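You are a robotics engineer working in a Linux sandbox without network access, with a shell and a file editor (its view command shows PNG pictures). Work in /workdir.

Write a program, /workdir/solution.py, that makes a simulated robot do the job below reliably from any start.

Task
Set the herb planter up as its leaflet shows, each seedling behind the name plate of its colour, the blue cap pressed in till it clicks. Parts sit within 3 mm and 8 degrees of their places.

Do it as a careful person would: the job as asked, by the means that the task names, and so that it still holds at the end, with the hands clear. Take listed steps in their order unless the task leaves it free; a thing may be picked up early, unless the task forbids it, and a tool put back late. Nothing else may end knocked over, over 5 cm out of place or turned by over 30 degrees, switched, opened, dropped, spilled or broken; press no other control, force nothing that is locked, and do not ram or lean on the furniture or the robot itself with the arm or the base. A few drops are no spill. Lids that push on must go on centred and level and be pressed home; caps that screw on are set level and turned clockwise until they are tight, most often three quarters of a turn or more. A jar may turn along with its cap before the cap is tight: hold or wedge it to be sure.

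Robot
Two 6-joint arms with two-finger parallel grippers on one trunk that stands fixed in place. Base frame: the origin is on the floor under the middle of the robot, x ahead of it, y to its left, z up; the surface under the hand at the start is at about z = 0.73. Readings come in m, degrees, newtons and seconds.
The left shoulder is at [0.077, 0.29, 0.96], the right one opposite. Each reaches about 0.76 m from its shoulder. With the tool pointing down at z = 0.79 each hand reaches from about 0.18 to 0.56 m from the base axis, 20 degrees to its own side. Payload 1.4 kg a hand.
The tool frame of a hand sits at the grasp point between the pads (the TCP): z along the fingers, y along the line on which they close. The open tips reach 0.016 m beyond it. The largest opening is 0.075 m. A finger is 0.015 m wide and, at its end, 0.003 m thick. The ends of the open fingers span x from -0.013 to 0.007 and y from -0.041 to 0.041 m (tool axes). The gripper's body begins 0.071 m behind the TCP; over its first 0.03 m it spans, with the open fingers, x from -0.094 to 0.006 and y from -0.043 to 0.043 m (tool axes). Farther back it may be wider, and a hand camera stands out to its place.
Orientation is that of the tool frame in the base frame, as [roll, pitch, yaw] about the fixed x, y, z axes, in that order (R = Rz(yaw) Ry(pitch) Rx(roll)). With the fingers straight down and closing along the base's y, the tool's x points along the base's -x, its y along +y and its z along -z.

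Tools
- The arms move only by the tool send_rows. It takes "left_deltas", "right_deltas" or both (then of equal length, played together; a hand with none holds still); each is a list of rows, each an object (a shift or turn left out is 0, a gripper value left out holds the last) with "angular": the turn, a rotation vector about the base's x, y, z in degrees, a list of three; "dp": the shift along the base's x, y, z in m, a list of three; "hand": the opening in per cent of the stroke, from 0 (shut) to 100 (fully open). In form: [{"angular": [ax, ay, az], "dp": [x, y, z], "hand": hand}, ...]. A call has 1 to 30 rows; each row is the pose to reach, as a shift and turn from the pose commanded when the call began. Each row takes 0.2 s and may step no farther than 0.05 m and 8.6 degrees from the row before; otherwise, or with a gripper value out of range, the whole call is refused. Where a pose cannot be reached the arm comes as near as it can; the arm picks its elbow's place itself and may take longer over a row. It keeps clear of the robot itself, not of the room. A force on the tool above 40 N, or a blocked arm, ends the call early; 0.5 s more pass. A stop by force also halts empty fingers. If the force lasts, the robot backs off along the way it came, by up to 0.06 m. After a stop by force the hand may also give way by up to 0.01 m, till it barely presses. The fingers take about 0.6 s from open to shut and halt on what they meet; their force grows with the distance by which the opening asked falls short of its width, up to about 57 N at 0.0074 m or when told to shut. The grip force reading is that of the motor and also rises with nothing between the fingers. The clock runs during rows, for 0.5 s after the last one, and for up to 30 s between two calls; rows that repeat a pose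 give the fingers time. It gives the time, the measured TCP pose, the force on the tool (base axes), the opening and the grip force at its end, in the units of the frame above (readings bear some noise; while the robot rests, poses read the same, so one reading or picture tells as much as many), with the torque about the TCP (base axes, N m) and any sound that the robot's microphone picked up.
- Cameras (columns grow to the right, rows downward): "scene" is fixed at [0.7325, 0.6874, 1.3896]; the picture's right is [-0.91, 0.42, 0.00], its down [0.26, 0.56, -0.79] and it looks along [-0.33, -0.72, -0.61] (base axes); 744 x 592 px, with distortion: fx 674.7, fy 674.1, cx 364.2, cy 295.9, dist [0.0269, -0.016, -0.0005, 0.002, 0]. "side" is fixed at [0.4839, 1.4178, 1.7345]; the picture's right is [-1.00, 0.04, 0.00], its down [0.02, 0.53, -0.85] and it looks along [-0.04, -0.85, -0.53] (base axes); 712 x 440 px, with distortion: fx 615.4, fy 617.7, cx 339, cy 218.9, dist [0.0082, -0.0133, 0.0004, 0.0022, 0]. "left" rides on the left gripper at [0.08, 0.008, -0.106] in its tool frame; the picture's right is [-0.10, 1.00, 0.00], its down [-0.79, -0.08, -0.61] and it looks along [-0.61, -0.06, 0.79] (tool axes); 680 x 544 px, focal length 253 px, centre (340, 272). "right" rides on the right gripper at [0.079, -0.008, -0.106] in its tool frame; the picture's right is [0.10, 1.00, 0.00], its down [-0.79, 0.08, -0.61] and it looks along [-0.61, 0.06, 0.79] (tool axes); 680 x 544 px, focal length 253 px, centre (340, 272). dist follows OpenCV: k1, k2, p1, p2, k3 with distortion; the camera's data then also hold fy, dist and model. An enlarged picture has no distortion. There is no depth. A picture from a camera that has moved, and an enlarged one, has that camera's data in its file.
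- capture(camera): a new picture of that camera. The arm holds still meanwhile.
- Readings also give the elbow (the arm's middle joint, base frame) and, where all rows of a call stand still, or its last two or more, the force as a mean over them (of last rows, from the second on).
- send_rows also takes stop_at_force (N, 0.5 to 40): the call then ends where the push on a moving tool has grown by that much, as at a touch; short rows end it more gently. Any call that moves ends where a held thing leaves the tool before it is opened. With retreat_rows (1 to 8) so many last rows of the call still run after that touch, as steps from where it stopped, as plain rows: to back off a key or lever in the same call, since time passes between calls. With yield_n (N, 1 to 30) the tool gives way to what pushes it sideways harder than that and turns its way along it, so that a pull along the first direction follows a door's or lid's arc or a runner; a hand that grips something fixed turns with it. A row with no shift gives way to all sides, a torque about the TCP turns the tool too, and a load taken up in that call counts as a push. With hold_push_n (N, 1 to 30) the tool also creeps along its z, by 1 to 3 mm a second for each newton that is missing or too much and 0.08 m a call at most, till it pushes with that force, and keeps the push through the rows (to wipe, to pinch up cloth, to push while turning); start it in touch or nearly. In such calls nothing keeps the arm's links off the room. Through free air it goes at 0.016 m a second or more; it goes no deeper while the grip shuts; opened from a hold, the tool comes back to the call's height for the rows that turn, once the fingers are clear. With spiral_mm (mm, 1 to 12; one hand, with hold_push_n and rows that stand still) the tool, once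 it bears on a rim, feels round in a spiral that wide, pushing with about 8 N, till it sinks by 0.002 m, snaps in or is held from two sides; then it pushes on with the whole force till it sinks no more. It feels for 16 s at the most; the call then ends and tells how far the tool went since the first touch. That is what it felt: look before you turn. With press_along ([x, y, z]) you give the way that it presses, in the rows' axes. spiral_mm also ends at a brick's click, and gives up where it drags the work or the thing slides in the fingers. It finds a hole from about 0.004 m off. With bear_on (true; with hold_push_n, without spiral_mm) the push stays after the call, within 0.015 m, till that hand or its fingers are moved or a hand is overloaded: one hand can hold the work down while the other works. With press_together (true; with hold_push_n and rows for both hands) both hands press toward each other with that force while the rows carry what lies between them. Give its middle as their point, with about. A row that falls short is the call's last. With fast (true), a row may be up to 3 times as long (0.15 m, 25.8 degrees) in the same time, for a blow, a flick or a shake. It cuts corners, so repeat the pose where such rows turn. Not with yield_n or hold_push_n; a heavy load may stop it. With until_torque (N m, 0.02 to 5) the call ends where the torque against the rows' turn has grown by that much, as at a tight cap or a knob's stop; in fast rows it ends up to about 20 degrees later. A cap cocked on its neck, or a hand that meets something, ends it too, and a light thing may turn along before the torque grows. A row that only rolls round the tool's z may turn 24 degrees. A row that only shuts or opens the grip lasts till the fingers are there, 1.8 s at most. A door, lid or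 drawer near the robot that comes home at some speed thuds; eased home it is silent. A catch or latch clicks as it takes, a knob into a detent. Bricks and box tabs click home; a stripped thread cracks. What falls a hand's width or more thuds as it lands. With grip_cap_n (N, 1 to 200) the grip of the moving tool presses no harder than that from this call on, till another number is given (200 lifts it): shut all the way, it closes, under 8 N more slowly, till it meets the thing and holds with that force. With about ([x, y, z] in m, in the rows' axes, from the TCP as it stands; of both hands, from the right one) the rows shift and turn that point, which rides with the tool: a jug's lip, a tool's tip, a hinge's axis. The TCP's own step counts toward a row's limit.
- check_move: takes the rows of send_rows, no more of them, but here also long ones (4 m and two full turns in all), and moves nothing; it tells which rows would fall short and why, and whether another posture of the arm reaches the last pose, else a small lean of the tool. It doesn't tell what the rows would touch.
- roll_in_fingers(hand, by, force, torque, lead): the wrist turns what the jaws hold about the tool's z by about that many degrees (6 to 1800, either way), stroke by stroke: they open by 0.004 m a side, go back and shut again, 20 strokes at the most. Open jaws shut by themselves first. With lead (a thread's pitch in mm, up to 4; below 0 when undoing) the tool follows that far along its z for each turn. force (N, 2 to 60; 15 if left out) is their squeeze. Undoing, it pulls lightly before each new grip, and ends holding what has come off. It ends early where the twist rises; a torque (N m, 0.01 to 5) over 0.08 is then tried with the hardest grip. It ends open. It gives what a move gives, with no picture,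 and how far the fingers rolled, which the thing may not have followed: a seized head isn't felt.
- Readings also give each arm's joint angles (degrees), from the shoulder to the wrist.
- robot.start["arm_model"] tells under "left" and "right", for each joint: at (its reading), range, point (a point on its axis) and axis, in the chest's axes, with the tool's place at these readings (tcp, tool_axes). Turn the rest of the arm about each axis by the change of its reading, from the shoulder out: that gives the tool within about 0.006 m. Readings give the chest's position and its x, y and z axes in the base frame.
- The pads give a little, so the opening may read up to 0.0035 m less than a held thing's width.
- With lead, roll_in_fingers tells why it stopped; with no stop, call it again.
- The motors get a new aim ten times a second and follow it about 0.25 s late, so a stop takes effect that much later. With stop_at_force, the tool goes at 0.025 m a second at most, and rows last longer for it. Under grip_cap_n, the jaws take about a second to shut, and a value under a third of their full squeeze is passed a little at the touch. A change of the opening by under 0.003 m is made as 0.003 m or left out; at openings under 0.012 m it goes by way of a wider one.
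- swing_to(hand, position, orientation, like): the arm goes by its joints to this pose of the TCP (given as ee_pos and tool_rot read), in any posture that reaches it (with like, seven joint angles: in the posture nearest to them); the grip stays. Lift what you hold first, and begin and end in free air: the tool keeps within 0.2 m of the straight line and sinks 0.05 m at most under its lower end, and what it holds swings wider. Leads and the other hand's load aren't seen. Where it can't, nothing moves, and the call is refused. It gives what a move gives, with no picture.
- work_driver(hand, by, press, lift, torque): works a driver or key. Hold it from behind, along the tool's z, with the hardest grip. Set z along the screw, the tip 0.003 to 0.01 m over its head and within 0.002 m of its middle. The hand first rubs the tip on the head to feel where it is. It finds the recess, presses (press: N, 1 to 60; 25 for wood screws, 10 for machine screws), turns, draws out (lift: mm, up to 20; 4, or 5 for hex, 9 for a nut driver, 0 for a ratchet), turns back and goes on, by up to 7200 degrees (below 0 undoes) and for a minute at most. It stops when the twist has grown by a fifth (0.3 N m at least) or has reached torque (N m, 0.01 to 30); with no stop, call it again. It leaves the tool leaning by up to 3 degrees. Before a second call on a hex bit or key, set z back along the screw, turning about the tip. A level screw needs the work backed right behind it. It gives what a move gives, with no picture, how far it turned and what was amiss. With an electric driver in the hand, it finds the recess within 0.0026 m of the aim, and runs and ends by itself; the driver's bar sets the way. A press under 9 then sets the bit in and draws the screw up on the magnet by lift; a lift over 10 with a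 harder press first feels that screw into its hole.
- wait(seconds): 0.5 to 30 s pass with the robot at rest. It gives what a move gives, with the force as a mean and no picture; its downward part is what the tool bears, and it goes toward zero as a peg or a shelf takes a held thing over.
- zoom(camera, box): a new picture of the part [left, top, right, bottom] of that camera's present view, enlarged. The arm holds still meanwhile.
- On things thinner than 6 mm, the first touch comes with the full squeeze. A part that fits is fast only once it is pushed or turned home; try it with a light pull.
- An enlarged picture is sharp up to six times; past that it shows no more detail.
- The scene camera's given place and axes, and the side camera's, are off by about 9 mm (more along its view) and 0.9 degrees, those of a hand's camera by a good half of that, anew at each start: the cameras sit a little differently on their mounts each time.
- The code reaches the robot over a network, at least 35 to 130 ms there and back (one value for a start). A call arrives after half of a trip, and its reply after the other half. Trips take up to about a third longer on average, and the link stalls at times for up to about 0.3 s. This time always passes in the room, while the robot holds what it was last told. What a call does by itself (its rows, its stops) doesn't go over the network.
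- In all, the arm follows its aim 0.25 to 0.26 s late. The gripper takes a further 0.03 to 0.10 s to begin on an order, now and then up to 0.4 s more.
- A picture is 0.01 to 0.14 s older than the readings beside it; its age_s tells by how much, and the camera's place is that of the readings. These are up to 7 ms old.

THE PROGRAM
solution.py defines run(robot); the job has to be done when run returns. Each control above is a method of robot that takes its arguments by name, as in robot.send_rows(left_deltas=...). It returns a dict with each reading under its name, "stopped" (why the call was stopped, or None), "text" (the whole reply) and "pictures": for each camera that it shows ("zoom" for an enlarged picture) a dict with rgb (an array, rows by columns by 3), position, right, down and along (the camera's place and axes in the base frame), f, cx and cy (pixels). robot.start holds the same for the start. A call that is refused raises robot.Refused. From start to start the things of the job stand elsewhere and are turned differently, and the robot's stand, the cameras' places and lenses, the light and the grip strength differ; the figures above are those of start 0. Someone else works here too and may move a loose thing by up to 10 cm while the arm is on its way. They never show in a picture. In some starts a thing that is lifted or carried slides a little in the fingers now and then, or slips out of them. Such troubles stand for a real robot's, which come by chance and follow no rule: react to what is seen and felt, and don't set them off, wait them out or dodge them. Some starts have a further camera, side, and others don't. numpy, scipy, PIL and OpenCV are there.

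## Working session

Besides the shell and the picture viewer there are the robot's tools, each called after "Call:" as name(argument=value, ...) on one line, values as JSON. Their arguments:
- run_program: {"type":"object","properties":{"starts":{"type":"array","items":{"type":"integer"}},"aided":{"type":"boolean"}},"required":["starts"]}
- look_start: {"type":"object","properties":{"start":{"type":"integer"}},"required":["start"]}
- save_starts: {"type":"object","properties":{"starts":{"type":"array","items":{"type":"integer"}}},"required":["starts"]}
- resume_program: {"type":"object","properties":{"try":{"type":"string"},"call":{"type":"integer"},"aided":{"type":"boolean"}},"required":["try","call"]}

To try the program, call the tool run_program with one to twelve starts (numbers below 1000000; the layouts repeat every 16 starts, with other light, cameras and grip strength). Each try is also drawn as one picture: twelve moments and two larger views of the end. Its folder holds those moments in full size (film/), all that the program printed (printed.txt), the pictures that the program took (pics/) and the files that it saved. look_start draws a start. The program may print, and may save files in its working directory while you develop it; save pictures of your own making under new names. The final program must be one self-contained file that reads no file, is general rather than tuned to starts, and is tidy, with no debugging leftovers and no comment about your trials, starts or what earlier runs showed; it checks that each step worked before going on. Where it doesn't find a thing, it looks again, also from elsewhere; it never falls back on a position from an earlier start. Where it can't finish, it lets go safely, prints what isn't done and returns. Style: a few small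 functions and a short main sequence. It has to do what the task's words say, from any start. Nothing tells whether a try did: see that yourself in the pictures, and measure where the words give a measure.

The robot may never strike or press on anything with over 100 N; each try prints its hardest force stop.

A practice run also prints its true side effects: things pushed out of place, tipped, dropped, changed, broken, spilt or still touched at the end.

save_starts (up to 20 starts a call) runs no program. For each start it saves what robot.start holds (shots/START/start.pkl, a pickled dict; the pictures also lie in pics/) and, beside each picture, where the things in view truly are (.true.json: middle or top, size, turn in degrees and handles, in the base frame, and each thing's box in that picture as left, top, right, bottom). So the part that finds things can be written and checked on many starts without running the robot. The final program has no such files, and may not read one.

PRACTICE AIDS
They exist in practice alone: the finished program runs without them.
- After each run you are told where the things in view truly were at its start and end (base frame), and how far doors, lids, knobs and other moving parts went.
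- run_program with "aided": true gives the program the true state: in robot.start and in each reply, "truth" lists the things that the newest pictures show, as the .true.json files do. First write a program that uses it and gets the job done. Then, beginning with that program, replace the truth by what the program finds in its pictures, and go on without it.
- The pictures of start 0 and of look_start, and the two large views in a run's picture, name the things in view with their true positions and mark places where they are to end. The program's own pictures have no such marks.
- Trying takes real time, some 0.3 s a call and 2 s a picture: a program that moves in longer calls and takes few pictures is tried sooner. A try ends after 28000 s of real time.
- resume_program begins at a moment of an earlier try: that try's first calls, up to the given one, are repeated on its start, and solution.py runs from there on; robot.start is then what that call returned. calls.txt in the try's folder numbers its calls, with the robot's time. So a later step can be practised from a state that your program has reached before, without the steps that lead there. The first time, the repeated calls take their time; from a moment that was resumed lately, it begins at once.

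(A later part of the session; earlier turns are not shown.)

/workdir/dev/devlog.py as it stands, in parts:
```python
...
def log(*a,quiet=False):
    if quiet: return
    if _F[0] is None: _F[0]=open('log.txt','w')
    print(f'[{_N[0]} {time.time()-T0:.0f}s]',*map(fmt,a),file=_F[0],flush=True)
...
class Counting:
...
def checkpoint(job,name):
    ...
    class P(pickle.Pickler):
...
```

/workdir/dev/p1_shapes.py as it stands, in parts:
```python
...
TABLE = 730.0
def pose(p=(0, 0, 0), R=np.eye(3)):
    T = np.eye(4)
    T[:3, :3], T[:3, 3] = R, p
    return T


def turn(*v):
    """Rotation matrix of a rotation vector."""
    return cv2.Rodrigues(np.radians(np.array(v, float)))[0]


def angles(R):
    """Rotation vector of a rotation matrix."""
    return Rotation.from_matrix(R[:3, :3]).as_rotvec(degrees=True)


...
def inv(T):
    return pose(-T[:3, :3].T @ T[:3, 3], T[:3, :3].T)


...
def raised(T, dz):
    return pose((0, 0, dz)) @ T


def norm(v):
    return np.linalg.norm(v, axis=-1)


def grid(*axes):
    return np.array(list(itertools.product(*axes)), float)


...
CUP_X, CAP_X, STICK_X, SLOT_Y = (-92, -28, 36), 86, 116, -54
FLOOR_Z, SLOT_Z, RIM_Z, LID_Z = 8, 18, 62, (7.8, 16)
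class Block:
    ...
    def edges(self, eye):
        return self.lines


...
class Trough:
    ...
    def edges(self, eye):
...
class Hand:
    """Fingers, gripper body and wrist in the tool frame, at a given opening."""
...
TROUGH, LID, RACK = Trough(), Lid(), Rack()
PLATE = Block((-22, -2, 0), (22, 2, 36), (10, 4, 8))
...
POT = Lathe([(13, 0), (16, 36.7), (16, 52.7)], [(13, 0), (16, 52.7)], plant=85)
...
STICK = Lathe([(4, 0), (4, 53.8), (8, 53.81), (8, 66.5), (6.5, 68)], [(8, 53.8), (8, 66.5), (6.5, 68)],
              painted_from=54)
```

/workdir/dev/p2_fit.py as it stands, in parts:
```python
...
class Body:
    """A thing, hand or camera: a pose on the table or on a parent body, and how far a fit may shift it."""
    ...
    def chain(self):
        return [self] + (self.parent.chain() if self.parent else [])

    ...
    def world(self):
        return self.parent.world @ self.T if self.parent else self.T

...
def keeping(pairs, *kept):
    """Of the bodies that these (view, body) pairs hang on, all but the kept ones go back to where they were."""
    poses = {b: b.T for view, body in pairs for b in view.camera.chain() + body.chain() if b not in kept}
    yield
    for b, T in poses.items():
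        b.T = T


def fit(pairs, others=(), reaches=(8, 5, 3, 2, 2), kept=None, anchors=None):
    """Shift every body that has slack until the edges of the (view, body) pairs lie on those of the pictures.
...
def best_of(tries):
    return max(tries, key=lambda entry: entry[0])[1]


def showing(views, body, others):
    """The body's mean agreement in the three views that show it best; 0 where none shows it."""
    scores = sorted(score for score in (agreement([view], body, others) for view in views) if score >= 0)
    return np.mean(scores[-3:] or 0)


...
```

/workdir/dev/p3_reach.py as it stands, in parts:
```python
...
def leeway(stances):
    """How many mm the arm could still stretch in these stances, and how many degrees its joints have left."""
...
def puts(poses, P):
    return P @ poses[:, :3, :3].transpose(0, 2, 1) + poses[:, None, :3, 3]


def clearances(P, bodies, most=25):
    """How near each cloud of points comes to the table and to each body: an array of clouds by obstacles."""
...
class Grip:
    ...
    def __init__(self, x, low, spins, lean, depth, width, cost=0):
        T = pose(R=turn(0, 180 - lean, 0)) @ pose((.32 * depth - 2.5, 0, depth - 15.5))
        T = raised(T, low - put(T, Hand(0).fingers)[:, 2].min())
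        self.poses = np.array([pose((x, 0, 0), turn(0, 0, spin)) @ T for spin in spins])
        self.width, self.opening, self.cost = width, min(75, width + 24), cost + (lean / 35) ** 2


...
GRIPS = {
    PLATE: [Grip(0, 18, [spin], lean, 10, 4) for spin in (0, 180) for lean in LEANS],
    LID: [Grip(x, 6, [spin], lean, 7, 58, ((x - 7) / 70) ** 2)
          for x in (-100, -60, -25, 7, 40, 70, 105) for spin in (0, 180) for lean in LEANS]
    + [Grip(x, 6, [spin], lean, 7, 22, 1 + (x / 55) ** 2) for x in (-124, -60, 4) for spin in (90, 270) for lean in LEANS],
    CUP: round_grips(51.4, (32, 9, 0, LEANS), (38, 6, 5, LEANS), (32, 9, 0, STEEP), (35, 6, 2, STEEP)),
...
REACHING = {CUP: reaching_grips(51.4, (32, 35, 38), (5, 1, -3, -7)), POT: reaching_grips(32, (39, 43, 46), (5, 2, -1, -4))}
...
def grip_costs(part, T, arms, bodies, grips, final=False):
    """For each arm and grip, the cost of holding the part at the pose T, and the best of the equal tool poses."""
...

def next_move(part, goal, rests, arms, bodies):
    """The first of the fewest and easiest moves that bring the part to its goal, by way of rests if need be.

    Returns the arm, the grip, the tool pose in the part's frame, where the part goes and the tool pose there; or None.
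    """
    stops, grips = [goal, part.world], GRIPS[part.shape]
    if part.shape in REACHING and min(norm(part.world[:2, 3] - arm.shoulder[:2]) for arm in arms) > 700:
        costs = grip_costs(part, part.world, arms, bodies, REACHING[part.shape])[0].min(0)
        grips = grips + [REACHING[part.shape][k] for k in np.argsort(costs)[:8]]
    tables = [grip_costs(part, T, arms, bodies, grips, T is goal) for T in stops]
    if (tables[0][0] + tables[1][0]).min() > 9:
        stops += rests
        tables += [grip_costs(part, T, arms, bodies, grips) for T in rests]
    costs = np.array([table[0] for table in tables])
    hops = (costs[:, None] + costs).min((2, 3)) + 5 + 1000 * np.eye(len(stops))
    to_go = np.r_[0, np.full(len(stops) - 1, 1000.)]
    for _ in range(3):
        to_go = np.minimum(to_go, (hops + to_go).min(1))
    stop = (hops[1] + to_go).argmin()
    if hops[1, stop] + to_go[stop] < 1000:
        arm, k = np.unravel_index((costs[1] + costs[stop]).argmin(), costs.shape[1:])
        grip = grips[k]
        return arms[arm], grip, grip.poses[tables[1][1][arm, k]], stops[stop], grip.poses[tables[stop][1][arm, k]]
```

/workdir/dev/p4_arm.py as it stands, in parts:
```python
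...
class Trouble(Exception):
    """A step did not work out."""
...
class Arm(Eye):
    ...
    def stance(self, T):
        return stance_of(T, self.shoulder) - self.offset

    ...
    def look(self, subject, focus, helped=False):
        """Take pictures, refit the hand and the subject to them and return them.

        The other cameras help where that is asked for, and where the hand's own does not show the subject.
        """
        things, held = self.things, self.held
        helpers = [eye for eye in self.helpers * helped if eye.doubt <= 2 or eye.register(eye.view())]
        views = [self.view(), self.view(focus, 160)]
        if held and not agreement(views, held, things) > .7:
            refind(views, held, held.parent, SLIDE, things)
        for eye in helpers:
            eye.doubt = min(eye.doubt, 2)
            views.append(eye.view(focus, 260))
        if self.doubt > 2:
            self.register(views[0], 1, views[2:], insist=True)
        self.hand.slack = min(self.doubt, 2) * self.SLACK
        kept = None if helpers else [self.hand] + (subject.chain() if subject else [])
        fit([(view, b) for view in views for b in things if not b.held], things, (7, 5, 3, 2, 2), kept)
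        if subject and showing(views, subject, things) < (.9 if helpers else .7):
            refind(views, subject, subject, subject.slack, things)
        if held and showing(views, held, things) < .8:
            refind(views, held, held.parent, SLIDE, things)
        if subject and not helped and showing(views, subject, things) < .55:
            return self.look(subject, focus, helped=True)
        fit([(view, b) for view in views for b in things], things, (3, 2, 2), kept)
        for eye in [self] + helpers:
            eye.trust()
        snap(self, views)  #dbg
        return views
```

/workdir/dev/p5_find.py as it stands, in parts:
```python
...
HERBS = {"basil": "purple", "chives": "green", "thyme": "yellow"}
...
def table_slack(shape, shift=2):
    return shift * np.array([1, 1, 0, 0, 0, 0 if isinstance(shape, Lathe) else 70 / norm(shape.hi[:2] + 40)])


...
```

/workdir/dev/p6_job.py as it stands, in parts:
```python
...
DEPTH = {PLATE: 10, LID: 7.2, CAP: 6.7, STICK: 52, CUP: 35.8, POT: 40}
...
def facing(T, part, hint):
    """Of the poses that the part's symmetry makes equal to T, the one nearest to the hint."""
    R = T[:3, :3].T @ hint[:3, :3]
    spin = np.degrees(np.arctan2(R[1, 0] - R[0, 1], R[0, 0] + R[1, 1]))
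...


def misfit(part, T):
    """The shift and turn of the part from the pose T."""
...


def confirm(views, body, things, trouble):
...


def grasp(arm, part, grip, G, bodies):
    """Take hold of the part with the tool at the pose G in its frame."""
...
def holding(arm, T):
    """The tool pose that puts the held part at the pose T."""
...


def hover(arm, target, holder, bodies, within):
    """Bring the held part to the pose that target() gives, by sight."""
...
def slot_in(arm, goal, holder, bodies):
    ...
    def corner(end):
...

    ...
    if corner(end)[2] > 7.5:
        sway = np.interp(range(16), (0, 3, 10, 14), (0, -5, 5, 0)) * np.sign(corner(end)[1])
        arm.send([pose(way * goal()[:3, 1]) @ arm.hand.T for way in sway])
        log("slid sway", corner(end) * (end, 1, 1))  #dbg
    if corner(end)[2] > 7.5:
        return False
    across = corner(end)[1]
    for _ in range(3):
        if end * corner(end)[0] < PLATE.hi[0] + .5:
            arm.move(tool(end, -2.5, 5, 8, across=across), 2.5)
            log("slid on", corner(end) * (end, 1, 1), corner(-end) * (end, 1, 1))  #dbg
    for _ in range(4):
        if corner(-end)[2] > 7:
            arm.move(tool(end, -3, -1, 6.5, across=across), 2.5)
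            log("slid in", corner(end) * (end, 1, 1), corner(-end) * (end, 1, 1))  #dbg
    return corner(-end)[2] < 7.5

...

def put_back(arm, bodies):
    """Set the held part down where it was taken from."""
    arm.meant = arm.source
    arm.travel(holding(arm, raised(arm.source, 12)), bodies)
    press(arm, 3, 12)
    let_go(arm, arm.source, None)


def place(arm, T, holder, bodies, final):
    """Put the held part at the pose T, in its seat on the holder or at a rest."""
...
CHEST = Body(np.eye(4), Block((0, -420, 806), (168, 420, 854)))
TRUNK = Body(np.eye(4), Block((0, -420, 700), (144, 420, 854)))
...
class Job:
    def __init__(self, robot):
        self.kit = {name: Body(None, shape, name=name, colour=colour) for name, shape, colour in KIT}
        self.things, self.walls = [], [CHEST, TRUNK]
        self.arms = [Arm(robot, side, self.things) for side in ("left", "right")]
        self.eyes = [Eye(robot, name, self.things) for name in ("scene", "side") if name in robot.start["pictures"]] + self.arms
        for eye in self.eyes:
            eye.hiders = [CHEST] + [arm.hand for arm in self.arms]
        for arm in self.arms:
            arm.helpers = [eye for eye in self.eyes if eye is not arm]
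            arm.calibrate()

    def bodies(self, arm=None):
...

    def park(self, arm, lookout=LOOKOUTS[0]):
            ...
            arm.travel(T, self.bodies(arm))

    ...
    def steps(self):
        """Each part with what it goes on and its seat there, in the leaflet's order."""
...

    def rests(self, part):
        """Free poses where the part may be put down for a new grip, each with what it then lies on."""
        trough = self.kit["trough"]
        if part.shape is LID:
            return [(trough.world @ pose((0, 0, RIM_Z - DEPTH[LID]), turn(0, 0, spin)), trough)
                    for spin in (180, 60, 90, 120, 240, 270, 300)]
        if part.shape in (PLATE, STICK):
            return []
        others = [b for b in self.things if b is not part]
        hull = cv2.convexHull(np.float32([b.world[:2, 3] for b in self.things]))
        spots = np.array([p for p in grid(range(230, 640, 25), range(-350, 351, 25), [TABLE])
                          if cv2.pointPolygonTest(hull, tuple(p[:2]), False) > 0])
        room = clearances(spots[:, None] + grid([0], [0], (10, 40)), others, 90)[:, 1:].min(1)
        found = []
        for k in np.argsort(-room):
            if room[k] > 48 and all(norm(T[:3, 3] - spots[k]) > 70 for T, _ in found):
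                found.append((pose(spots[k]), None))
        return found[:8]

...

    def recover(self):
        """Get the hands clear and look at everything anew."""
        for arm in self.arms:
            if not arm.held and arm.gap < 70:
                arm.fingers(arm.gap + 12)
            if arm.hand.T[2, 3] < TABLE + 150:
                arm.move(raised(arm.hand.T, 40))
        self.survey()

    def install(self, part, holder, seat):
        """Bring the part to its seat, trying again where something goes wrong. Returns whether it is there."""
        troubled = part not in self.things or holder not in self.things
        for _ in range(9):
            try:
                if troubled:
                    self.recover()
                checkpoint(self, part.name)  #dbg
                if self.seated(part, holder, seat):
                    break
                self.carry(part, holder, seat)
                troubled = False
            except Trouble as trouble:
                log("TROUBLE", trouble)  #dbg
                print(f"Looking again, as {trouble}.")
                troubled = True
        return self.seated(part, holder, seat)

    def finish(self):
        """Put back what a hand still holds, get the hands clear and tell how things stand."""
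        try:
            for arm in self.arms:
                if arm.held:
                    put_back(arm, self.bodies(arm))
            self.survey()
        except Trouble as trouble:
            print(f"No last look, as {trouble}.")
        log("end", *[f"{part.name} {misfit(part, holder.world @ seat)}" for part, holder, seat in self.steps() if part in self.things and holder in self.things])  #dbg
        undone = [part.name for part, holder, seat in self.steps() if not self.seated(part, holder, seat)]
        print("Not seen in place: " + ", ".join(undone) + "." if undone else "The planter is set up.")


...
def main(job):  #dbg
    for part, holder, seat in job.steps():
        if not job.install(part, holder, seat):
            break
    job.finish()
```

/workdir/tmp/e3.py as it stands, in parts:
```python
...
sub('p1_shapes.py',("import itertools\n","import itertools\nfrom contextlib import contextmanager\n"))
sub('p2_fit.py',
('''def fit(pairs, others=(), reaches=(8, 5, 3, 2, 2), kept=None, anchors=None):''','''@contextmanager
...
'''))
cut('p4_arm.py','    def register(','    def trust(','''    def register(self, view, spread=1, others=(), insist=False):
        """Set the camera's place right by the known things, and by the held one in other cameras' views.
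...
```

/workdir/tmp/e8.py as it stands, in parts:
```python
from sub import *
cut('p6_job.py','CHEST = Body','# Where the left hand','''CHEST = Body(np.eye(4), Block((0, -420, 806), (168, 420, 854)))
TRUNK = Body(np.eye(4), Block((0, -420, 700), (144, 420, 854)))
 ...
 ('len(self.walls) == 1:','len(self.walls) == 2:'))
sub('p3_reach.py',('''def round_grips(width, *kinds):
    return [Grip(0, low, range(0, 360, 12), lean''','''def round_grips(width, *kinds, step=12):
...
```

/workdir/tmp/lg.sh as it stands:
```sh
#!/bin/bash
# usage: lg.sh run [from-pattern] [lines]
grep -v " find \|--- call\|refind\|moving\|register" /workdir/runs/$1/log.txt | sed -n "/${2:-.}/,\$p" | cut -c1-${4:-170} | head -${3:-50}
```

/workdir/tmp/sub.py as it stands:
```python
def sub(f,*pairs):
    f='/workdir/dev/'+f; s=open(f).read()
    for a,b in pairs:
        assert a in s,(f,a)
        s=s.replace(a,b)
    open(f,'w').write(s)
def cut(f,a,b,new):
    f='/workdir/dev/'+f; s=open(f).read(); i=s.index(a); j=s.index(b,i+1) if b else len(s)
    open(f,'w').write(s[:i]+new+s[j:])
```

View /workdir/runs/028_start143/o007.jpg

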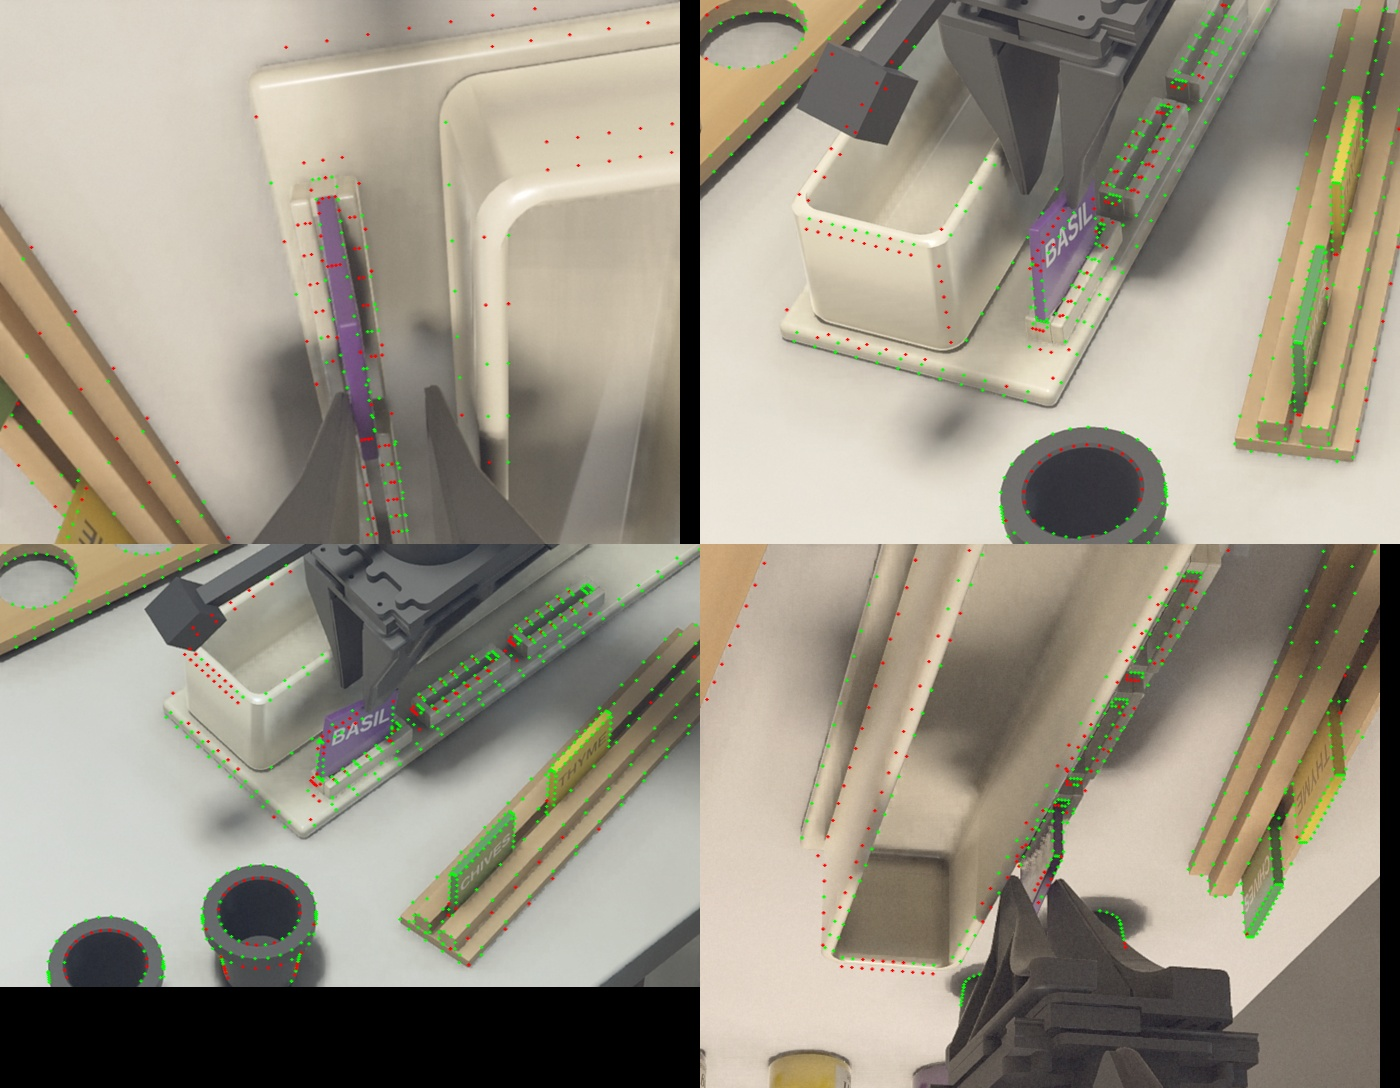

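View /workdir/runs/028_start143/o037.jpg

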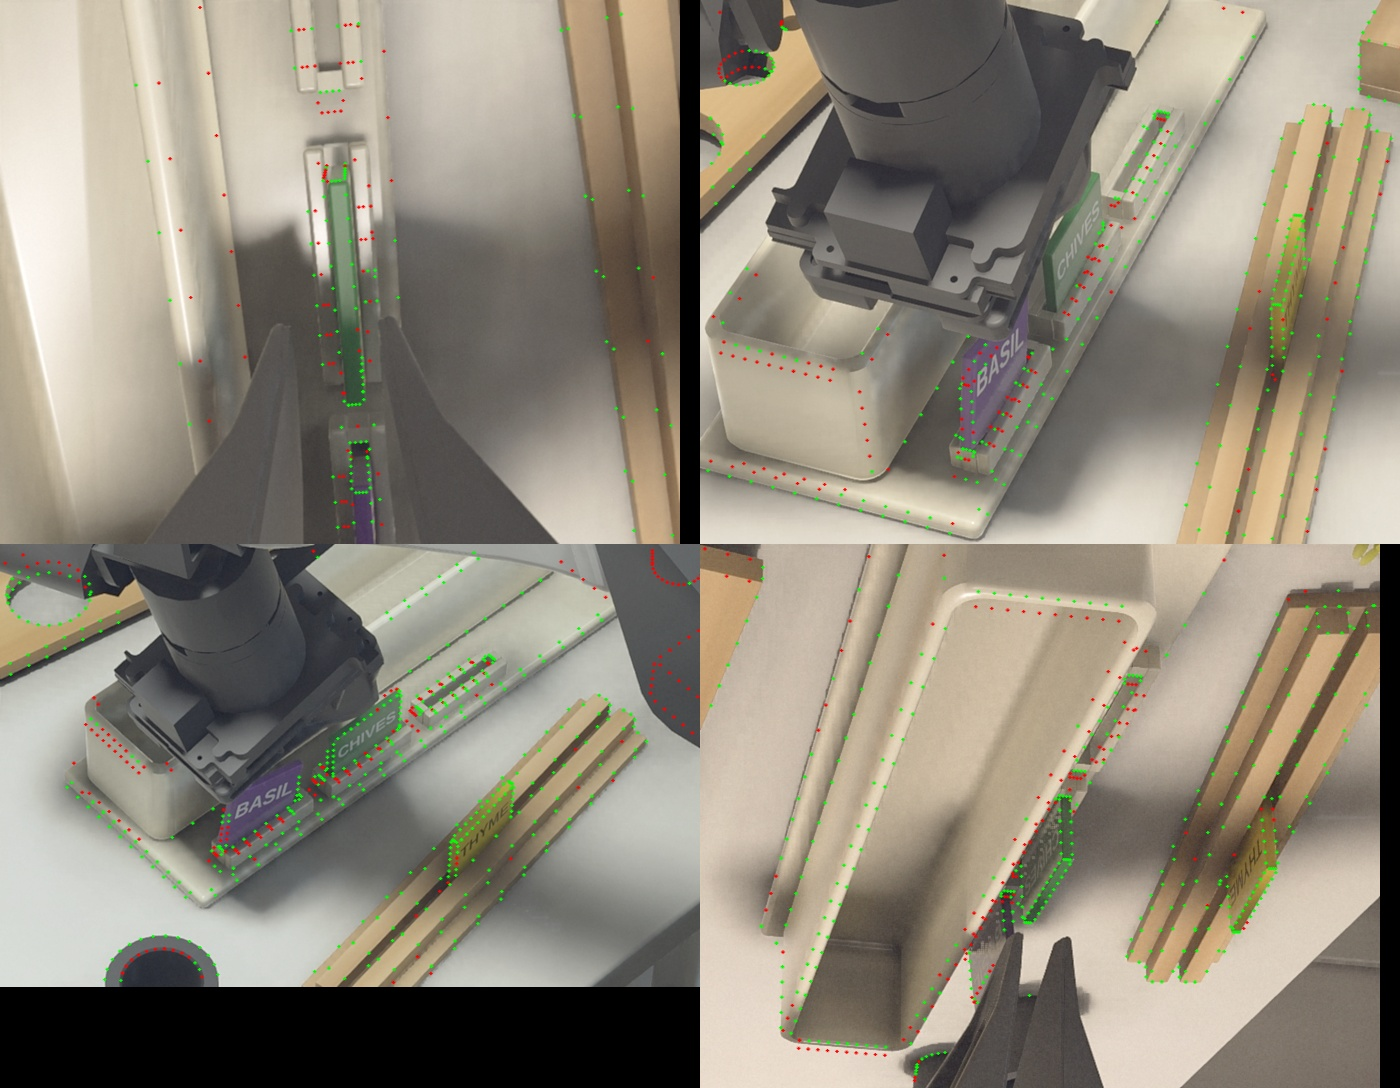

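```bash
cd /workdir; grep -n "call" runs/028_start147/log.txt | tail -12 | head -4; python3 - <<'EOF'
import cv2,numpy as np
a=cv2.imread('runs/028_start147/o064.jpg');b=cv2.imread('runs/028_start147/o065.jpg');print(a.shape)
cv2.imwrite('tmp/v.jpg',b)
EOF
ls runs/028_start147/film
```

```text
140:[44 464s] --- call 365 cup 1
154:[50 528s] --- call 411 cup 2
168:[56 589s] --- call 456 cup 3
186:[62 648s] --- call 504 basil seedling
(544, 1400, 3)
00_0s.png
01_49s.png
02_73s.png
03_107s.png
04_135s.png
05_192s.png
06_242s.png
07_336s.png
08_416s.png
09_574s.png
10_673s.png
11_749s.png
```

View /workdir/runs/028_start147/o065.jpg

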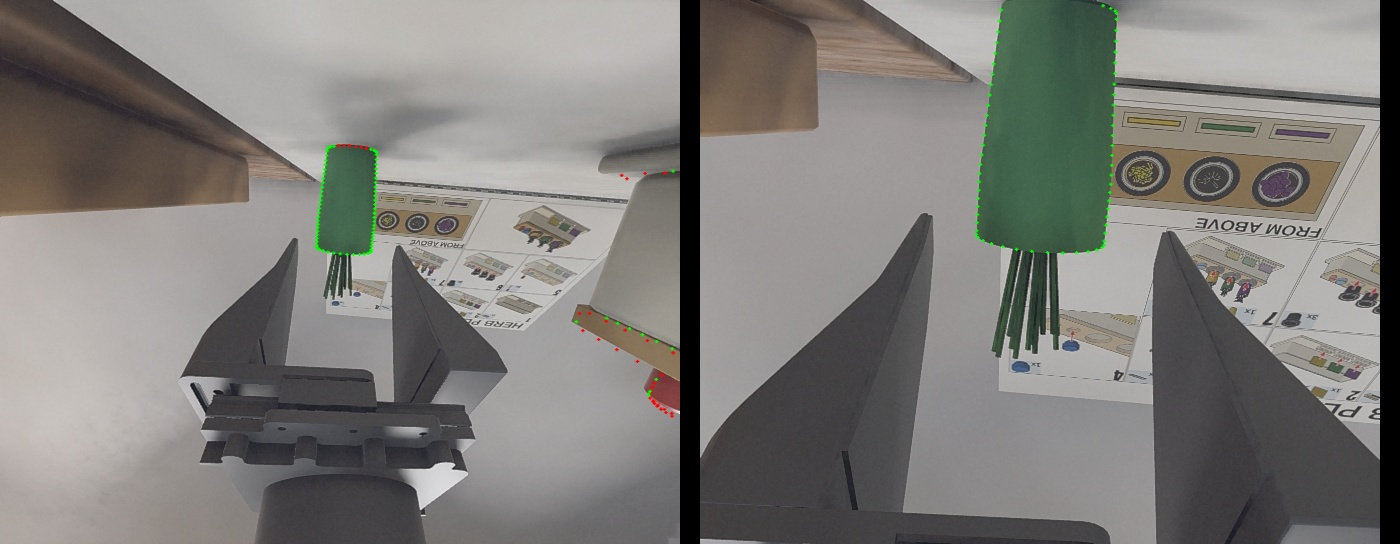

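```bash
cd /workdir
cat > tmp/e9.py <<'EOF'
from sub import *
s=open('/workdir/dev/p2_fit.py').read()
s=s.rstrip('\n')+'''


def realign(views, trough, others):
    """A fit of the trough can be off by a wall's thickness along its length, so try it from both sides too."""
    pairs, tries = [(view, b) for view in views for b in others if trough in b.chain()], []
    for shift in (0, -4, 4):
        with keeping(pairs):
            trough.T = start = trough.T @ pose((shift, 0, 0))
            fit(pairs, others, (3, 2))
            tries.append((showing(views, trough, others, len(views)) - .02 * bool(shift), start))
    log("realign", np.array([100 * t[0] for t in tries]).round(), quiet=best_of(tries) is tries[0][1] and tries[0][0] > max(t[0] for t in tries[1:]) + .04)  #dbg
    trough.T = best_of(tries)
'''
open('/workdir/dev/p2_fit.py','w').write(s)
sub('p2_fit.py',('''def showing(views, body, others):
    """The body's mean agreement in the three views that show it best; 0 where none shows it."""''','''def showing(views, body, others, count=3):
    """The body's mean agreement in the views that show it best; 0 where none shows it."""'''),('scores[-3:] or 0','scores[-count:] or 0'))
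sub('p4_arm.py',('''        fit([(view, b) for view in views for b in things if not b.held], things, (7, 5, 3, 2, 2), kept)
''','''        if helpers and subject and subject.chain()[-1].shape is TROUGH:
            realign(views, subject.chain()[-1], things)
        fit([(view, b) for view in views for b in things if not b.held], things, (7, 5, 3, 2, 2), kept)
'''))
EOF
cd tmp; python3 e9.py; cd ..; sed -i 's/, quiet=best_of(tries) is tries\[0\]\[1\] and tries\[0\]\[0\] > max(t\[0\] for t in tries\[1:\]) + .04)/)/' dev/p2_fit.py; grep -n "realign" dev/*.py; ls runs/028_start143/*.pkl | head -3; echo "/workdir/runs/028_start143/$(ls runs/028_start143 | grep pkl | sort -V | head -1)" > dev/resume.txt; cat dev/resume.txt; echo "range(3)" > dev/limit.txt
```

```text
dev/p2_fit.py:303:def realign(views, trough, others):
dev/p2_fit.py:311:    log("realign", np.array([100 * t[0] for t in tries]).round())  #dbg
dev/p4_arm.py:226:            realign(views, subject.chain()[-1], things)
runs/028_start143/cp120.pkl
runs/028_start143/cp18.pkl
runs/028_start143/cp214.pkl
/workdir/runs/028_start143/cp18.pkl
```

Call:
resume_program(try="028_start143", call=18)

```text
start 143: the program ran to its end; ended at 187 s after 184 calls; force stops 0; side effects: none; picture: runs/029_start143/film.png
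truly, at the start (base frame, m): planter lid middle [0.593, -0.086, 0.738], turned -144.0 degrees; growing cup middle [0.541, 0.181, 0.752], turned 42.0 degrees; basil seedling middle [0.32, -0.205, 0.772], turned -107.0 degrees; basil name plate middle [0.355, 0.014, 0.754], turned -126.0 degrees; growing cup middle [0.773, 0.079, 0.752], turned -21.0 degrees; chives seedling middle [0.388, -0.218, 0.772], turned 148.0 degrees; chives name plate middle [0.442, 0.136, 0.754], turned -126.0 degrees; growing cup middle [0.606, 0.213, 0.752], turned 44.0 degrees; thyme seedling middle [0.301, -0.119, 0.772], turned -156.0 degrees; thyme name plate middle [0.398, 0.075, 0.754], turned -126.0 degrees; dipstick middle [0.288, -0.032, 0.77], turned -137.0 degrees; filler cap middle [0.225, -0.115, 0.74], turned -26.0 degrees; dipstick block middle [0.288, -0.032, 0.744], turned -137.0 degrees; planter trough middle [0.464, -0.026, 0.761], turned -135.0 degrees; label rack middle [0.398, 0.075, 0.738], turned -126.0 degrees; wooden tray middle [0.17, -0.339, 0.747], turned -135.0 degrees
truly, at the end (base frame, m): planter lid middle [0.593, -0.086, 0.738], turned -144.0 degrees; growing cup middle [0.541, 0.181, 0.752], turned 42.0 degrees; basil seedling middle [0.32, -0.205, 0.772], turned -107.0 degrees; basil name plate middle [0.501, 0.067, 0.756], turned -136.0 degrees; growing cup middle [0.773, 0.079, 0.752], turned -21.0 degrees; chives seedling middle [0.388, -0.218, 0.772], turned 148.0 degrees; chives name plate middle [0.456, 0.023, 0.756], turned -136.0 degrees; growing cup middle [0.606, 0.213, 0.752], turned 44.0 degrees; thyme seedling middle [0.301, -0.119, 0.772], turned -156.0 degrees; thyme name plate middle [0.41, -0.023, 0.756], turned -135.0 degrees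; dipstick middle [0.288, -0.032, 0.77], turned -137.0 degrees; filler cap middle [0.225, -0.115, 0.74], turned -26.0 degrees; wooden tray middle [0.17, -0.339, 0.747], turned -135.0 degrees; label rack middle [0.4, 0.074, 0.738], turned -125.0 degrees; dipstick block middle [0.288, -0.032, 0.744], turned -137.0 degrees; planter trough middle [0.464, -0.026, 0.761], turned -135.0 degrees
The planter is set up.
```

```bash
cd /workdir; rm dev/resume.txt; tmp/lg.sh 029_start143 . 70 110 | grep -v "pick\|held"
```

```text
[0 12s] basil plate left final width 4 [-50.  423.5 -24.2 180.9   0.5  74.5] [-32.3 492.4 -22.2 180.9   0.5 10
[2 37s] realign [ 83.  70. 103.]
[3 38s] hover [ 4.8 -0.8 21.  -0.7  1.4  1. ] 1.08 [ 93. 103.  97. 101.  91.] [-0.4 -0.1 -0.3 -0.1 -0.8 -1.3]
[3 46s] realign [97. 80. 86.]
[4 47s] hover [ 1.9  0.9 -0.2  0.2 -0.6 -0.4] 1.07 [ 94. 103. 106. 106.  84.] [-0.4  0.   0.1  0.1 -0.3 -1.4]
[4 54s] realign [103.  78.  76.]
[5 55s] hover [ 0.2  0.1 -0.5  0.2 -0.3 -0.2] 1.05 [ 94. 106. 104. 104.  75.] [-0.5  0.   0.3 -0.  -0.1 -1.4]
[5 57s] slid down -1 [16.3  1.7  8.4]
[5 62s] slid sway [15.6  0.3  4.4]
[5 65s] slid on [20.7 -0.4  3.3] [-22.8  -0.6  10. ]
[5 66s] slid on [23.6 -0.4  3.8] [-20.   -0.4   9.9]
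[5 68s] slid in [23.6 -0.1  2.5] [-20.    0.3   7.8]
[5 69s] slid in [23.6 -0.   0.6] [-20.1   0.4   5.7]
[5 71s] lower 0.00 [-0.9 -1.1 -1.3 -0.2  0.2  0.2]
[5 78s] realign [106.  87.  87.]
[6 78s] placed [100. 103. 106.  98.  79.] [-0.6 -0.2 -0.6  0.1 -0.2 -0.3]
[6 79s] chives plate left final width 4 [-17.1 427.6 -19.8 180.5   1.2 -72. ] [-29.8 493.6 -17.8 180.5   1.2 -
[9 106s] realign [99. 91. 86.]
[10 107s] hover [ 0.   1.4 17.6  0.3  0.9 -0.1] 1.06 [93. 94. 38. 58. 70.] [ 0.   1.2 -0.5  0.5  0.7  0.2]
[10 114s] realign [95. 84. 84.]
[11 114s] hover [ 2.1  1.  -0.4  0.5 -0.4  1.3] 1.05 [ 93. 100.  74.  80.  96.] [ 0.2  1.4 -0.8  0.2  0.4 -1. 
[11 122s] realign [103.  89.  86.]
[12 123s] hover [ 0.3 -0.8 -1.3  0.2  0.1  0.2] 1.03 [76. 95. 79. 87. 92.] [-0.1  1.5 -0.4 -0.1  0.7 -1.1]
[12 125s] slid down -1 [18.  -0.5  9. ]
[12 129s] slid sway [18.5 -1.1  8.8]
[12 136s] realign [102.  89.  83.]
[13 137s] hover [ 0.7  0.8  8.7  0.3 -0.4 -0.3] 1.05 [ 97.  92.  86.  88. 101.] [ 0.4  1.5 -1.  -0.   0.2 -1. 
[13 144s] realign [103.  88.  87.]
[14 145s] hover [ 1.2 -1.3  3.9 -0.4 -0.4  0.2] 1.05 [77. 91. 91. 90. 91.] [ 0.5  1.5 -1.3 -0.1 -0.3 -1.1]
[14 153s] realign [102.  89.  86.]
[15 153s] hover [-0.1 -0.  -0.6 -0.2  0.3  0.1] 1.04 [ 87.  95.  85. 103.  87.] [ 0.3  1.5 -1.  -0.1  0.4 -1.2
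[15 155s] slid down -1 [18.7 -0.2  5.9]
[15 157s] slid on [22.3 -0.   3.3] [-21.3   0.    9.5]
[15 158s] slid on [22.7 -0.2  2.6] [-20.8   0.    9.2]
[15 160s] slid in [22.7 -0.6  0.3] [-20.9  -0.2   6.2]
[15 161s] lower 0.00 [-0.1 -0.8  0.6 -0.3  0.2  0.2]
[15 168s] realign [100.  90.  85.]
[16 168s] placed [ 96. 101.  94.  94.  98.] [ 0.5 -0.1 -0.3  0.2 -0.  -0. ]
[16 168s] thyme plate right final width 4 [ 47.6 491.8 -17.2 161.4  -2.8  -6.5] [ 37.9 432.9 -15.2 161.4  -2.7
[18 192s] realign [112.  99. 101.]
[19 193s] hover [-4.8  0.6 21.9  0.1 -0.3 -0.2] 1.13 [105.  96. 100.  98.  83.] [-1.  -1.2  0.4  1.  -0.2 -0.6
[19 200s] realign [108. 101.  95.]
[20 201s] hover [ 2.2  0.1  2.  -0.1 -0.2  0. ] 1.09 [106. 104.  98. 104.  89.] [-1.2 -1.1  0.1  0.9 -0.1 -0.8
[20 203s] slid down 1 [20.7  0.3  3.8]
[20 204s] slid on [22.2  0.3  3.1] [-21.4   0.3   9.4]
[20 205s] slid on [22.5  0.3  4.5] [-21.    0.2  11. ]
[20 207s] slid in [22.   0.4  0.6] [-21.7   0.4   6. ]
[20 208s] lower 0.00 [-0.4  0.4  0.1 -0.1  0.2 -0. ]
[20 214s] realign [109.  99.  97.]
[21 215s] placed [ 98. 107.  98. 104.  99.] [-0.1  0.5 -0.2  0.1 -0.1 -0.4]
[22 223s] end basil plate [ 0.4  0.3 -0.5  0.3 -0.6  0.5] chives plate [ 1.   0.5 -0.4  0.5 -0.2  0.2] thyme p
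```

```bash
cd /workdir; cat > tmp/e10.py <<'EOF'
from sub import *
sub('p6_job.py',('if end * corner(end)[0] < PLATE.hi[0] + .5:','if end * corner(end)[0] < PLATE.hi[0] + 1:'))
sub('p2_fit.py',('''    log("realign", np.array([100 * t[0] for t in tries]).round())  #dbg''','''    log("realign", np.array([100 * t[0] for t in tries]).round(), quiet=tries[0][0] > max(t[0] for t in tries[1:]) + .04)  #dbg'''))
# planner: extra poses that the last grip must also suit
cut('p3_reach.py','def next_move','    if (tables[0][0] + tables[1][0]).min() > 9:','''def distance(P, arms):
    """How far the points are from the nearer arm."""
    return np.min([norm(P[..., :2] - arm.shoulder[:2]) for arm in arms], 0)


def next_move(part, goal, rests, arms, bodies, onward=0):
    """The first of the fewest and easiest moves that bring the part to its goal, by way of rests if need be.

    Onward holds each arm's and grip's cost of what is to follow at the goal.
    Returns the arm, the grip, the tool pose in the part's frame, where the part goes and the tool pose there; or None.
    """
    stops, grips = [goal, part.world], GRIPS[part.shape]
    if part.shape in REACHING and distance(part.world[:3, 3], arms) > 700:
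        costs = grip_costs(part, part.world, arms, bodies, REACHING[part.shape])[0].min(0)
        grips = grips + [REACHING[part.shape][k] for k in np.argsort(costs)[:8]]
    tables = [grip_costs(part, T, arms, bodies, grips, T is goal) for T in stops]
    tables[0][0] += onward
''')
sub('p6_job.py',('''def put_back(arm, bodies):''','''def drag(arm, pot, seat, pull, bodies):
    """Lower a hole of the held lid over a seedling, draw it along the table and lift the lid off it again."""
    hover(arm, lambda: raised(pot.world @ seat, POT.plant + 2), pot, bodies, 2)
    arm.move(holding(arm, pot.world @ seat), 10)
    arm.look(pot, pot.world[:3, 3], helped=True)
    log("noose", misfit(arm.held, pot.world @ seat))  #dbg
    if np.abs(misfit(arm.held, pot.world @ seat)).max() < 9:
        arm.move(holding(arm, pose(pull + 6 * pull / norm(pull)) @ pot.world @ seat), 10)
        pot.T, pot.slack = pose(pull) @ pot.T, table_slack(POT, 5)
        arm.move(holding(arm, pot.world @ seat), 10)
    arm.move(raised(arm.hand.T, POT.plant + 10), 10)
    confirm(arm.look(pot, pot.world[:3, 3], helped=True), pot, arm.things, "is not where it was drawn to")
    log("drawn", pot.T[:3, 3])  #dbg


def put_back(arm, bodies):'''))
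cut('p6_job.py','    def rests(self, part):','    def recover(self):','''    def free_spots(self, part, reach):
        """Places on the table among the things where the part would have room, the roomiest first."""
        hull = cv2.convexHull(np.float32([b.world[:2, 3] for b in self.things]))
        spots = np.array([p for p in grid(range(230, 760, 20), range(-350, 351, 20), [TABLE])
                          if cv2.pointPolygonTest(hull, tuple(p[:2]), True) > -10 and distance(p, self.arms) < reach])
        room = clearances(spots[:, None] + grid([0], [0], (10, 40)), [b for b in self.things if b is not part], 90)[:, 1:].min(1)
        return [spots[k] for k in np.argsort(-room) if room[k] > 48]

    def rests(self, part):
        """Free poses where the part may be put down for a new grip, each with what it then lies on."""
        trough, found = self.kit["trough"], []
        if part.shape is LID:
            return [(trough.world @ pose((0, 0, RIM_Z - DEPTH[LID]), turn(0, 0, spin)), trough)
                    for spin in (180, 60, 90, 120, 240, 270, 300)]
        for spot in self.free_spots(part, 620) * (part.shape not in (PLATE, STICK)):
            if all(norm(T[:3, 3] - spot) > 70 for T, _ in found):
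                found.append((pose(spot), None))
        return found[:8]

    def pick_cost(self, part, T):
        """How awkward it will be to take the part from the pose T when its turn comes."""
        seats = {}
        for earlier, holder, seat in itertools.takewhile(lambda step: step[0] is not part, self.steps()):
            seats[earlier] = Body(seat, earlier.shape, seats.get(holder, holder))
        return grip_costs(part, T, self.arms, [seats.get(b, b) for b in self.bodies()], GRIPS[part.shape])[0].min()

    def in_reach(self, pot):
        return pot in self.things and (distance(pot.world[:3, 3], self.arms) < 690 or self.pick_cost(pot, pot.world) < 16)

    def noose(self, pot):
        """A pose of the lid with its end hole round a far seedling, a pull that brings this in reach, and the grips' costs."""
        lid, here = self.kit["lid"], pot.world[:3, 3]
        poses = np.array([pose(here, turn(0, 0, spin)) @ pose((-CUP_X[0], 0, 4)) for spin in range(0, 360, 12)])
        for spot in sorted(self.free_spots(pot, 700), key=lambda spot: norm(spot - here))[:60]:
            way = [pose(s * (spot - here)) for s in np.linspace(0, 1, 9)]
            swept = np.hstack([puts(shift @ poses, LID.skin) for shift in way])
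            clear = poses[clearances(swept, [b for b in self.bodies() if b not in (lid, pot)])[:, 1:].min(1) > 12]
            if len(clear) and self.pick_cost(pot, pose(spot)) < 10:
                costs = np.array([sum(grip_costs(lid, shift @ T, self.arms, self.bodies(), GRIPS[LID])[0] for shift in way[::4])
                                  for T in clear])
                best = costs.min((1, 2)).argmin()
                if costs[best].min() < 30:
                    return inv(pot.world) @ clear[best], spot - here, costs[best]

    def take_up(self, part, holder, seat, onward=0):
        """Pick the part up for the move to its seat, or to a rest from where it can be taken there."""
        goal, rests = facing(holder.world @ seat, part, part.world), self.rests(part)
        move = next_move(part, goal, [T for T, _ in rests], self.arms, self.bodies(), onward)
        if not move:
            raise Trouble(f"the {part.name} is out of reach")
        arm, grip, G, stop, G_end = move
        log(part.name, arm.name, "final" if stop is goal else "rest", "width", grip.width, "depth", grip.depth, arm.stance(part.world @ G), arm.stance(stop @ G_end))  #dbg
        on = holder if stop is goal else next(b for T, b in rests if T is stop)
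        self.plan = arm, (inv(on.world) if on else np.eye(4)) @ stop @ G_end @ inv(G), on, stop is goal
        self.park(self.arms[arm is self.arms[0]])
        grasp(arm, part, grip, G, self.bodies(arm))
        arm.move(raised(arm.hand.T, 45))

    def need(self, *bodies):
        for body in bodies:
            if body not in self.things:
                raise Trouble(f"the {body.name} is not to be seen")

    def carry(self, part, holder, seat):
        """Move the part to its seat, or a stage nearer to it."""
        self.need(part, holder)
        if not part.held:
            self.take_up(part, holder, seat)
        arm, T, on, final = self.plan
        place(arm, on.world @ T if on else T, on, self.bodies(arm), final)

    def rake(self, pot):
        """Draw a far seedling nearer with the lid, and lay the lid down again."""
        lid = self.kit["lid"]
        self.need(pot, lid, self.kit["trough"])
        if not lid.held:
            seat, self.pull, costs = self.noose(pot) or [None] * 3
            if seat is None:
                raise Trouble(f"the {pot.name} cannot be drawn nearer")
            self.take_up(lid, pot, seat, costs)
        arm, T, on, _ = self.plan
        if on is pot:
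            self.plan, arm.meant = (arm, arm.source, None, False), pot.world @ T
            drag(arm, pot, T, self.pull, self.bodies(arm))
        arm, T, on, _ = self.plan
        place(arm, on.world @ T if on else T, on, self.bodies(arm), False)

''')
cut('p6_job.py','    def install(self','    def finish(self','''    def persist(self, act, done, *args):
        """Act until the thing is done, looking again where something goes wrong. Returns whether it is done."""
        for _ in range(9):
            try:
                if self.troubled:
                    self.recover()
                self.troubled = False
                checkpoint(self, args[0].name)  #dbg
                if done(*args) and not any(arm.held for arm in self.arms):
                    return True
                act(*args)
            except Trouble as trouble:
                log("TROUBLE", trouble)  #dbg
                print(f"Looking again, as {trouble}.")
                self.troubled = True
        return done(*args)

''')
sub('p6_job.py',('self.things, self.walls = [], [CHEST, TRUNK]','self.things, self.walls, self.troubled = [], [CHEST, TRUNK], True'),
('''    for part, holder, seat in job.steps():
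        if not job.install(part, holder, seat):
            break
''','''    for herb in HERBS:
        job.persist(job.rake, job.in_reach, job.kit[f"{herb} seedling"])
    for part, holder, seat in job.steps():
        if not job.persist(job.carry, job.seated, part, holder, seat):
            break
'''))
sub('p3_reach.py',('''        self.width, self.opening''','''        self.depth = depth  #dbg
        self.width, self.opening'''))
EOF
cd tmp; python3 e10.py; cat > t_noose.py <<'EOF'
from world import *
import os; os.chdir('/workdir/tmp/a')
for s in map(int,sys.argv[1:]):
    job=world(s)
    for h in HERBS:
        pot=job.kit[h+' seedling']; d=distance(pot.world[:3,3],job.arms)
        if d>660:
            t0=time.time(); c=job.pick_cost(pot,pot.world); print(s,h,round(d),'cost',round(c,1),end=' ')
            if not job.in_reach(pot):
                r=job.noose(pot)
                if r:
                    seat,pull,costs=r; lid=job.kit['lid']; T=pot.world@seat; print('pull',pull.round(),'to',(pot.world[:3,3]+pull).round(),'spin',angles(T)[2].round(),'cost',costs.min().round(1),'pick',job.pick_cost(pot,pose(pull)@pot.world).round(1),end=' ')
                    rests=job.rests(lid); m=next_move(lid,T,[T for T,_ in rests],job.arms,job.bodies(),costs)
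                    if m: print(m[0].name,m[2][:3,3].round(),m[3] is T,m[0].stance(m[3]@m[4]).round(),leeway(m[0].stance(m[3]@m[4])),end=' ')
            print(f'{time.time()-t0:.0f}s')
EOF
OMP_NUM_THREADS=1 python3 t_noose.py 3 5 1 4 10 11 14
```

```text
3 basil 678 cost 1.8 0s
3 chives 731 cost 11.3 0s
5 chives 753 cost 6000.1 pull [-76.  32.   0.] to [710. -70. 730.] spin 132.0 cost 6.1 pick 4.9 left [12. -0. 23.] False [-34. 546.   8. 145.   7.   9.] (np.float64(28.010309699015068), np.float64(58.66970184268797)) 5s
1 chives 695 cost 2.7 0s
4 chives 679 cost 4.5 0s
10 basil 666 cost 2.3 0s
10 chives 712 cost 7.3 0s
11 chives 709 cost 4.6 0s
14 chives 717 cost 7.4 0s
```

```bash
cd /workdir; sed -i 's/self.pick_cost(pot, pot.world) < 16/self.pick_cost(pot, pot.world) < 9.5/; s/self.pick_cost(pot, pose(spot)) < 10/self.pick_cost(pot, pose(spot)) < 7/' dev/p6_job.py; grep -h "find trough" runs/*_start5/log.txt runs/*_start37/log.txt | cut -c1-120; cat >> tmp/t_noose.py <<'EOF'
                
    im=np.full((900,900,3),255,np.uint8); px=lambda P: np.int32(np.c_[450-P[:,1]*1.2,1100-P[:,0]*1.2])
    def dots(P,c):
        for p in px(P): cv2.circle(im,tuple(map(int,p)),1,c,-1)
    for b in job.things: dots(put(b.world,b.shape.edges(np.array([0,0,1000.]))[:,:3]),(0,0,0))
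    pot=job.kit['chives seedling']; r=job.noose(pot)
    if r:
        seat,pull,costs=r; T=pot.world@seat
        for sh,c in ((0,(0,0,255)),(1,(0,150,255))): dots(put(pose(sh*pull)@T,LID.lines[:,:3]),c)
        pot.T=pose(pull)@pot.T
        for p,h,seat in job.steps()[:10]: p.T=h.world@seat
        m=next_move(pot,job.kit['cup 2'].world@job.steps()[10][2],[T for T,_ in job.rests(pot)],job.arms,job.bodies()); print(m[0].name,m[0].stance(pot.world@m[2]).round())
        dots(put(pot.world@m[2],Hand(56).skin),(255,0,0)); dots(put(pot.world,POT.skin),(0,180,0))
    cv2.imwrite(f'/workdir/tmp/m{s}.png',im[100:800,100:850])
EOF
cd tmp; OMP_NUM_THREADS=1 python3 t_noose.py 3 5 && python3 -c "
import cv2,numpy as np; cv2.imwrite('a.png',np.hstack([cv2.imread('m3.png'),cv2.imread('m5.png')]))"
```

```text
[0 29s] find trough 1 1.37 1.37@550,-55
[33 563s] refind trough 0.82 0.82 [ 0.1 -0.   0.   0.   0.  -0. ]
[34 574s] refind trough 0.85 0.86 [-0.  0.  0.  0.  0.  0.]
[35 587s] refind trough 0.91 0.91 [-0.  0.  0.  0. -0. -0.]
[36 596s] refind trough 0.90 0.89 [ 0.  0.  0. -0. -0. -0.]
3 basil 678 cost 1.8 0s
3 chives 731 cost 11.3 2s
5 chives 753 cost 6000.1 pull [-76.  32.   0.] to [710. -70. 730.] spin 132.0 cost 6.1 pick 4.9 left [12. -0. 23.] False [-34. 546.   8. 145.   7.   9.] (np.float64(28.010309699015068), np.float64(58.66970184268797)) 5s
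right [ 15. 582. -41. 129. -20. -15.]grep: runs/*_start37/log.txt: No such file or directory
```

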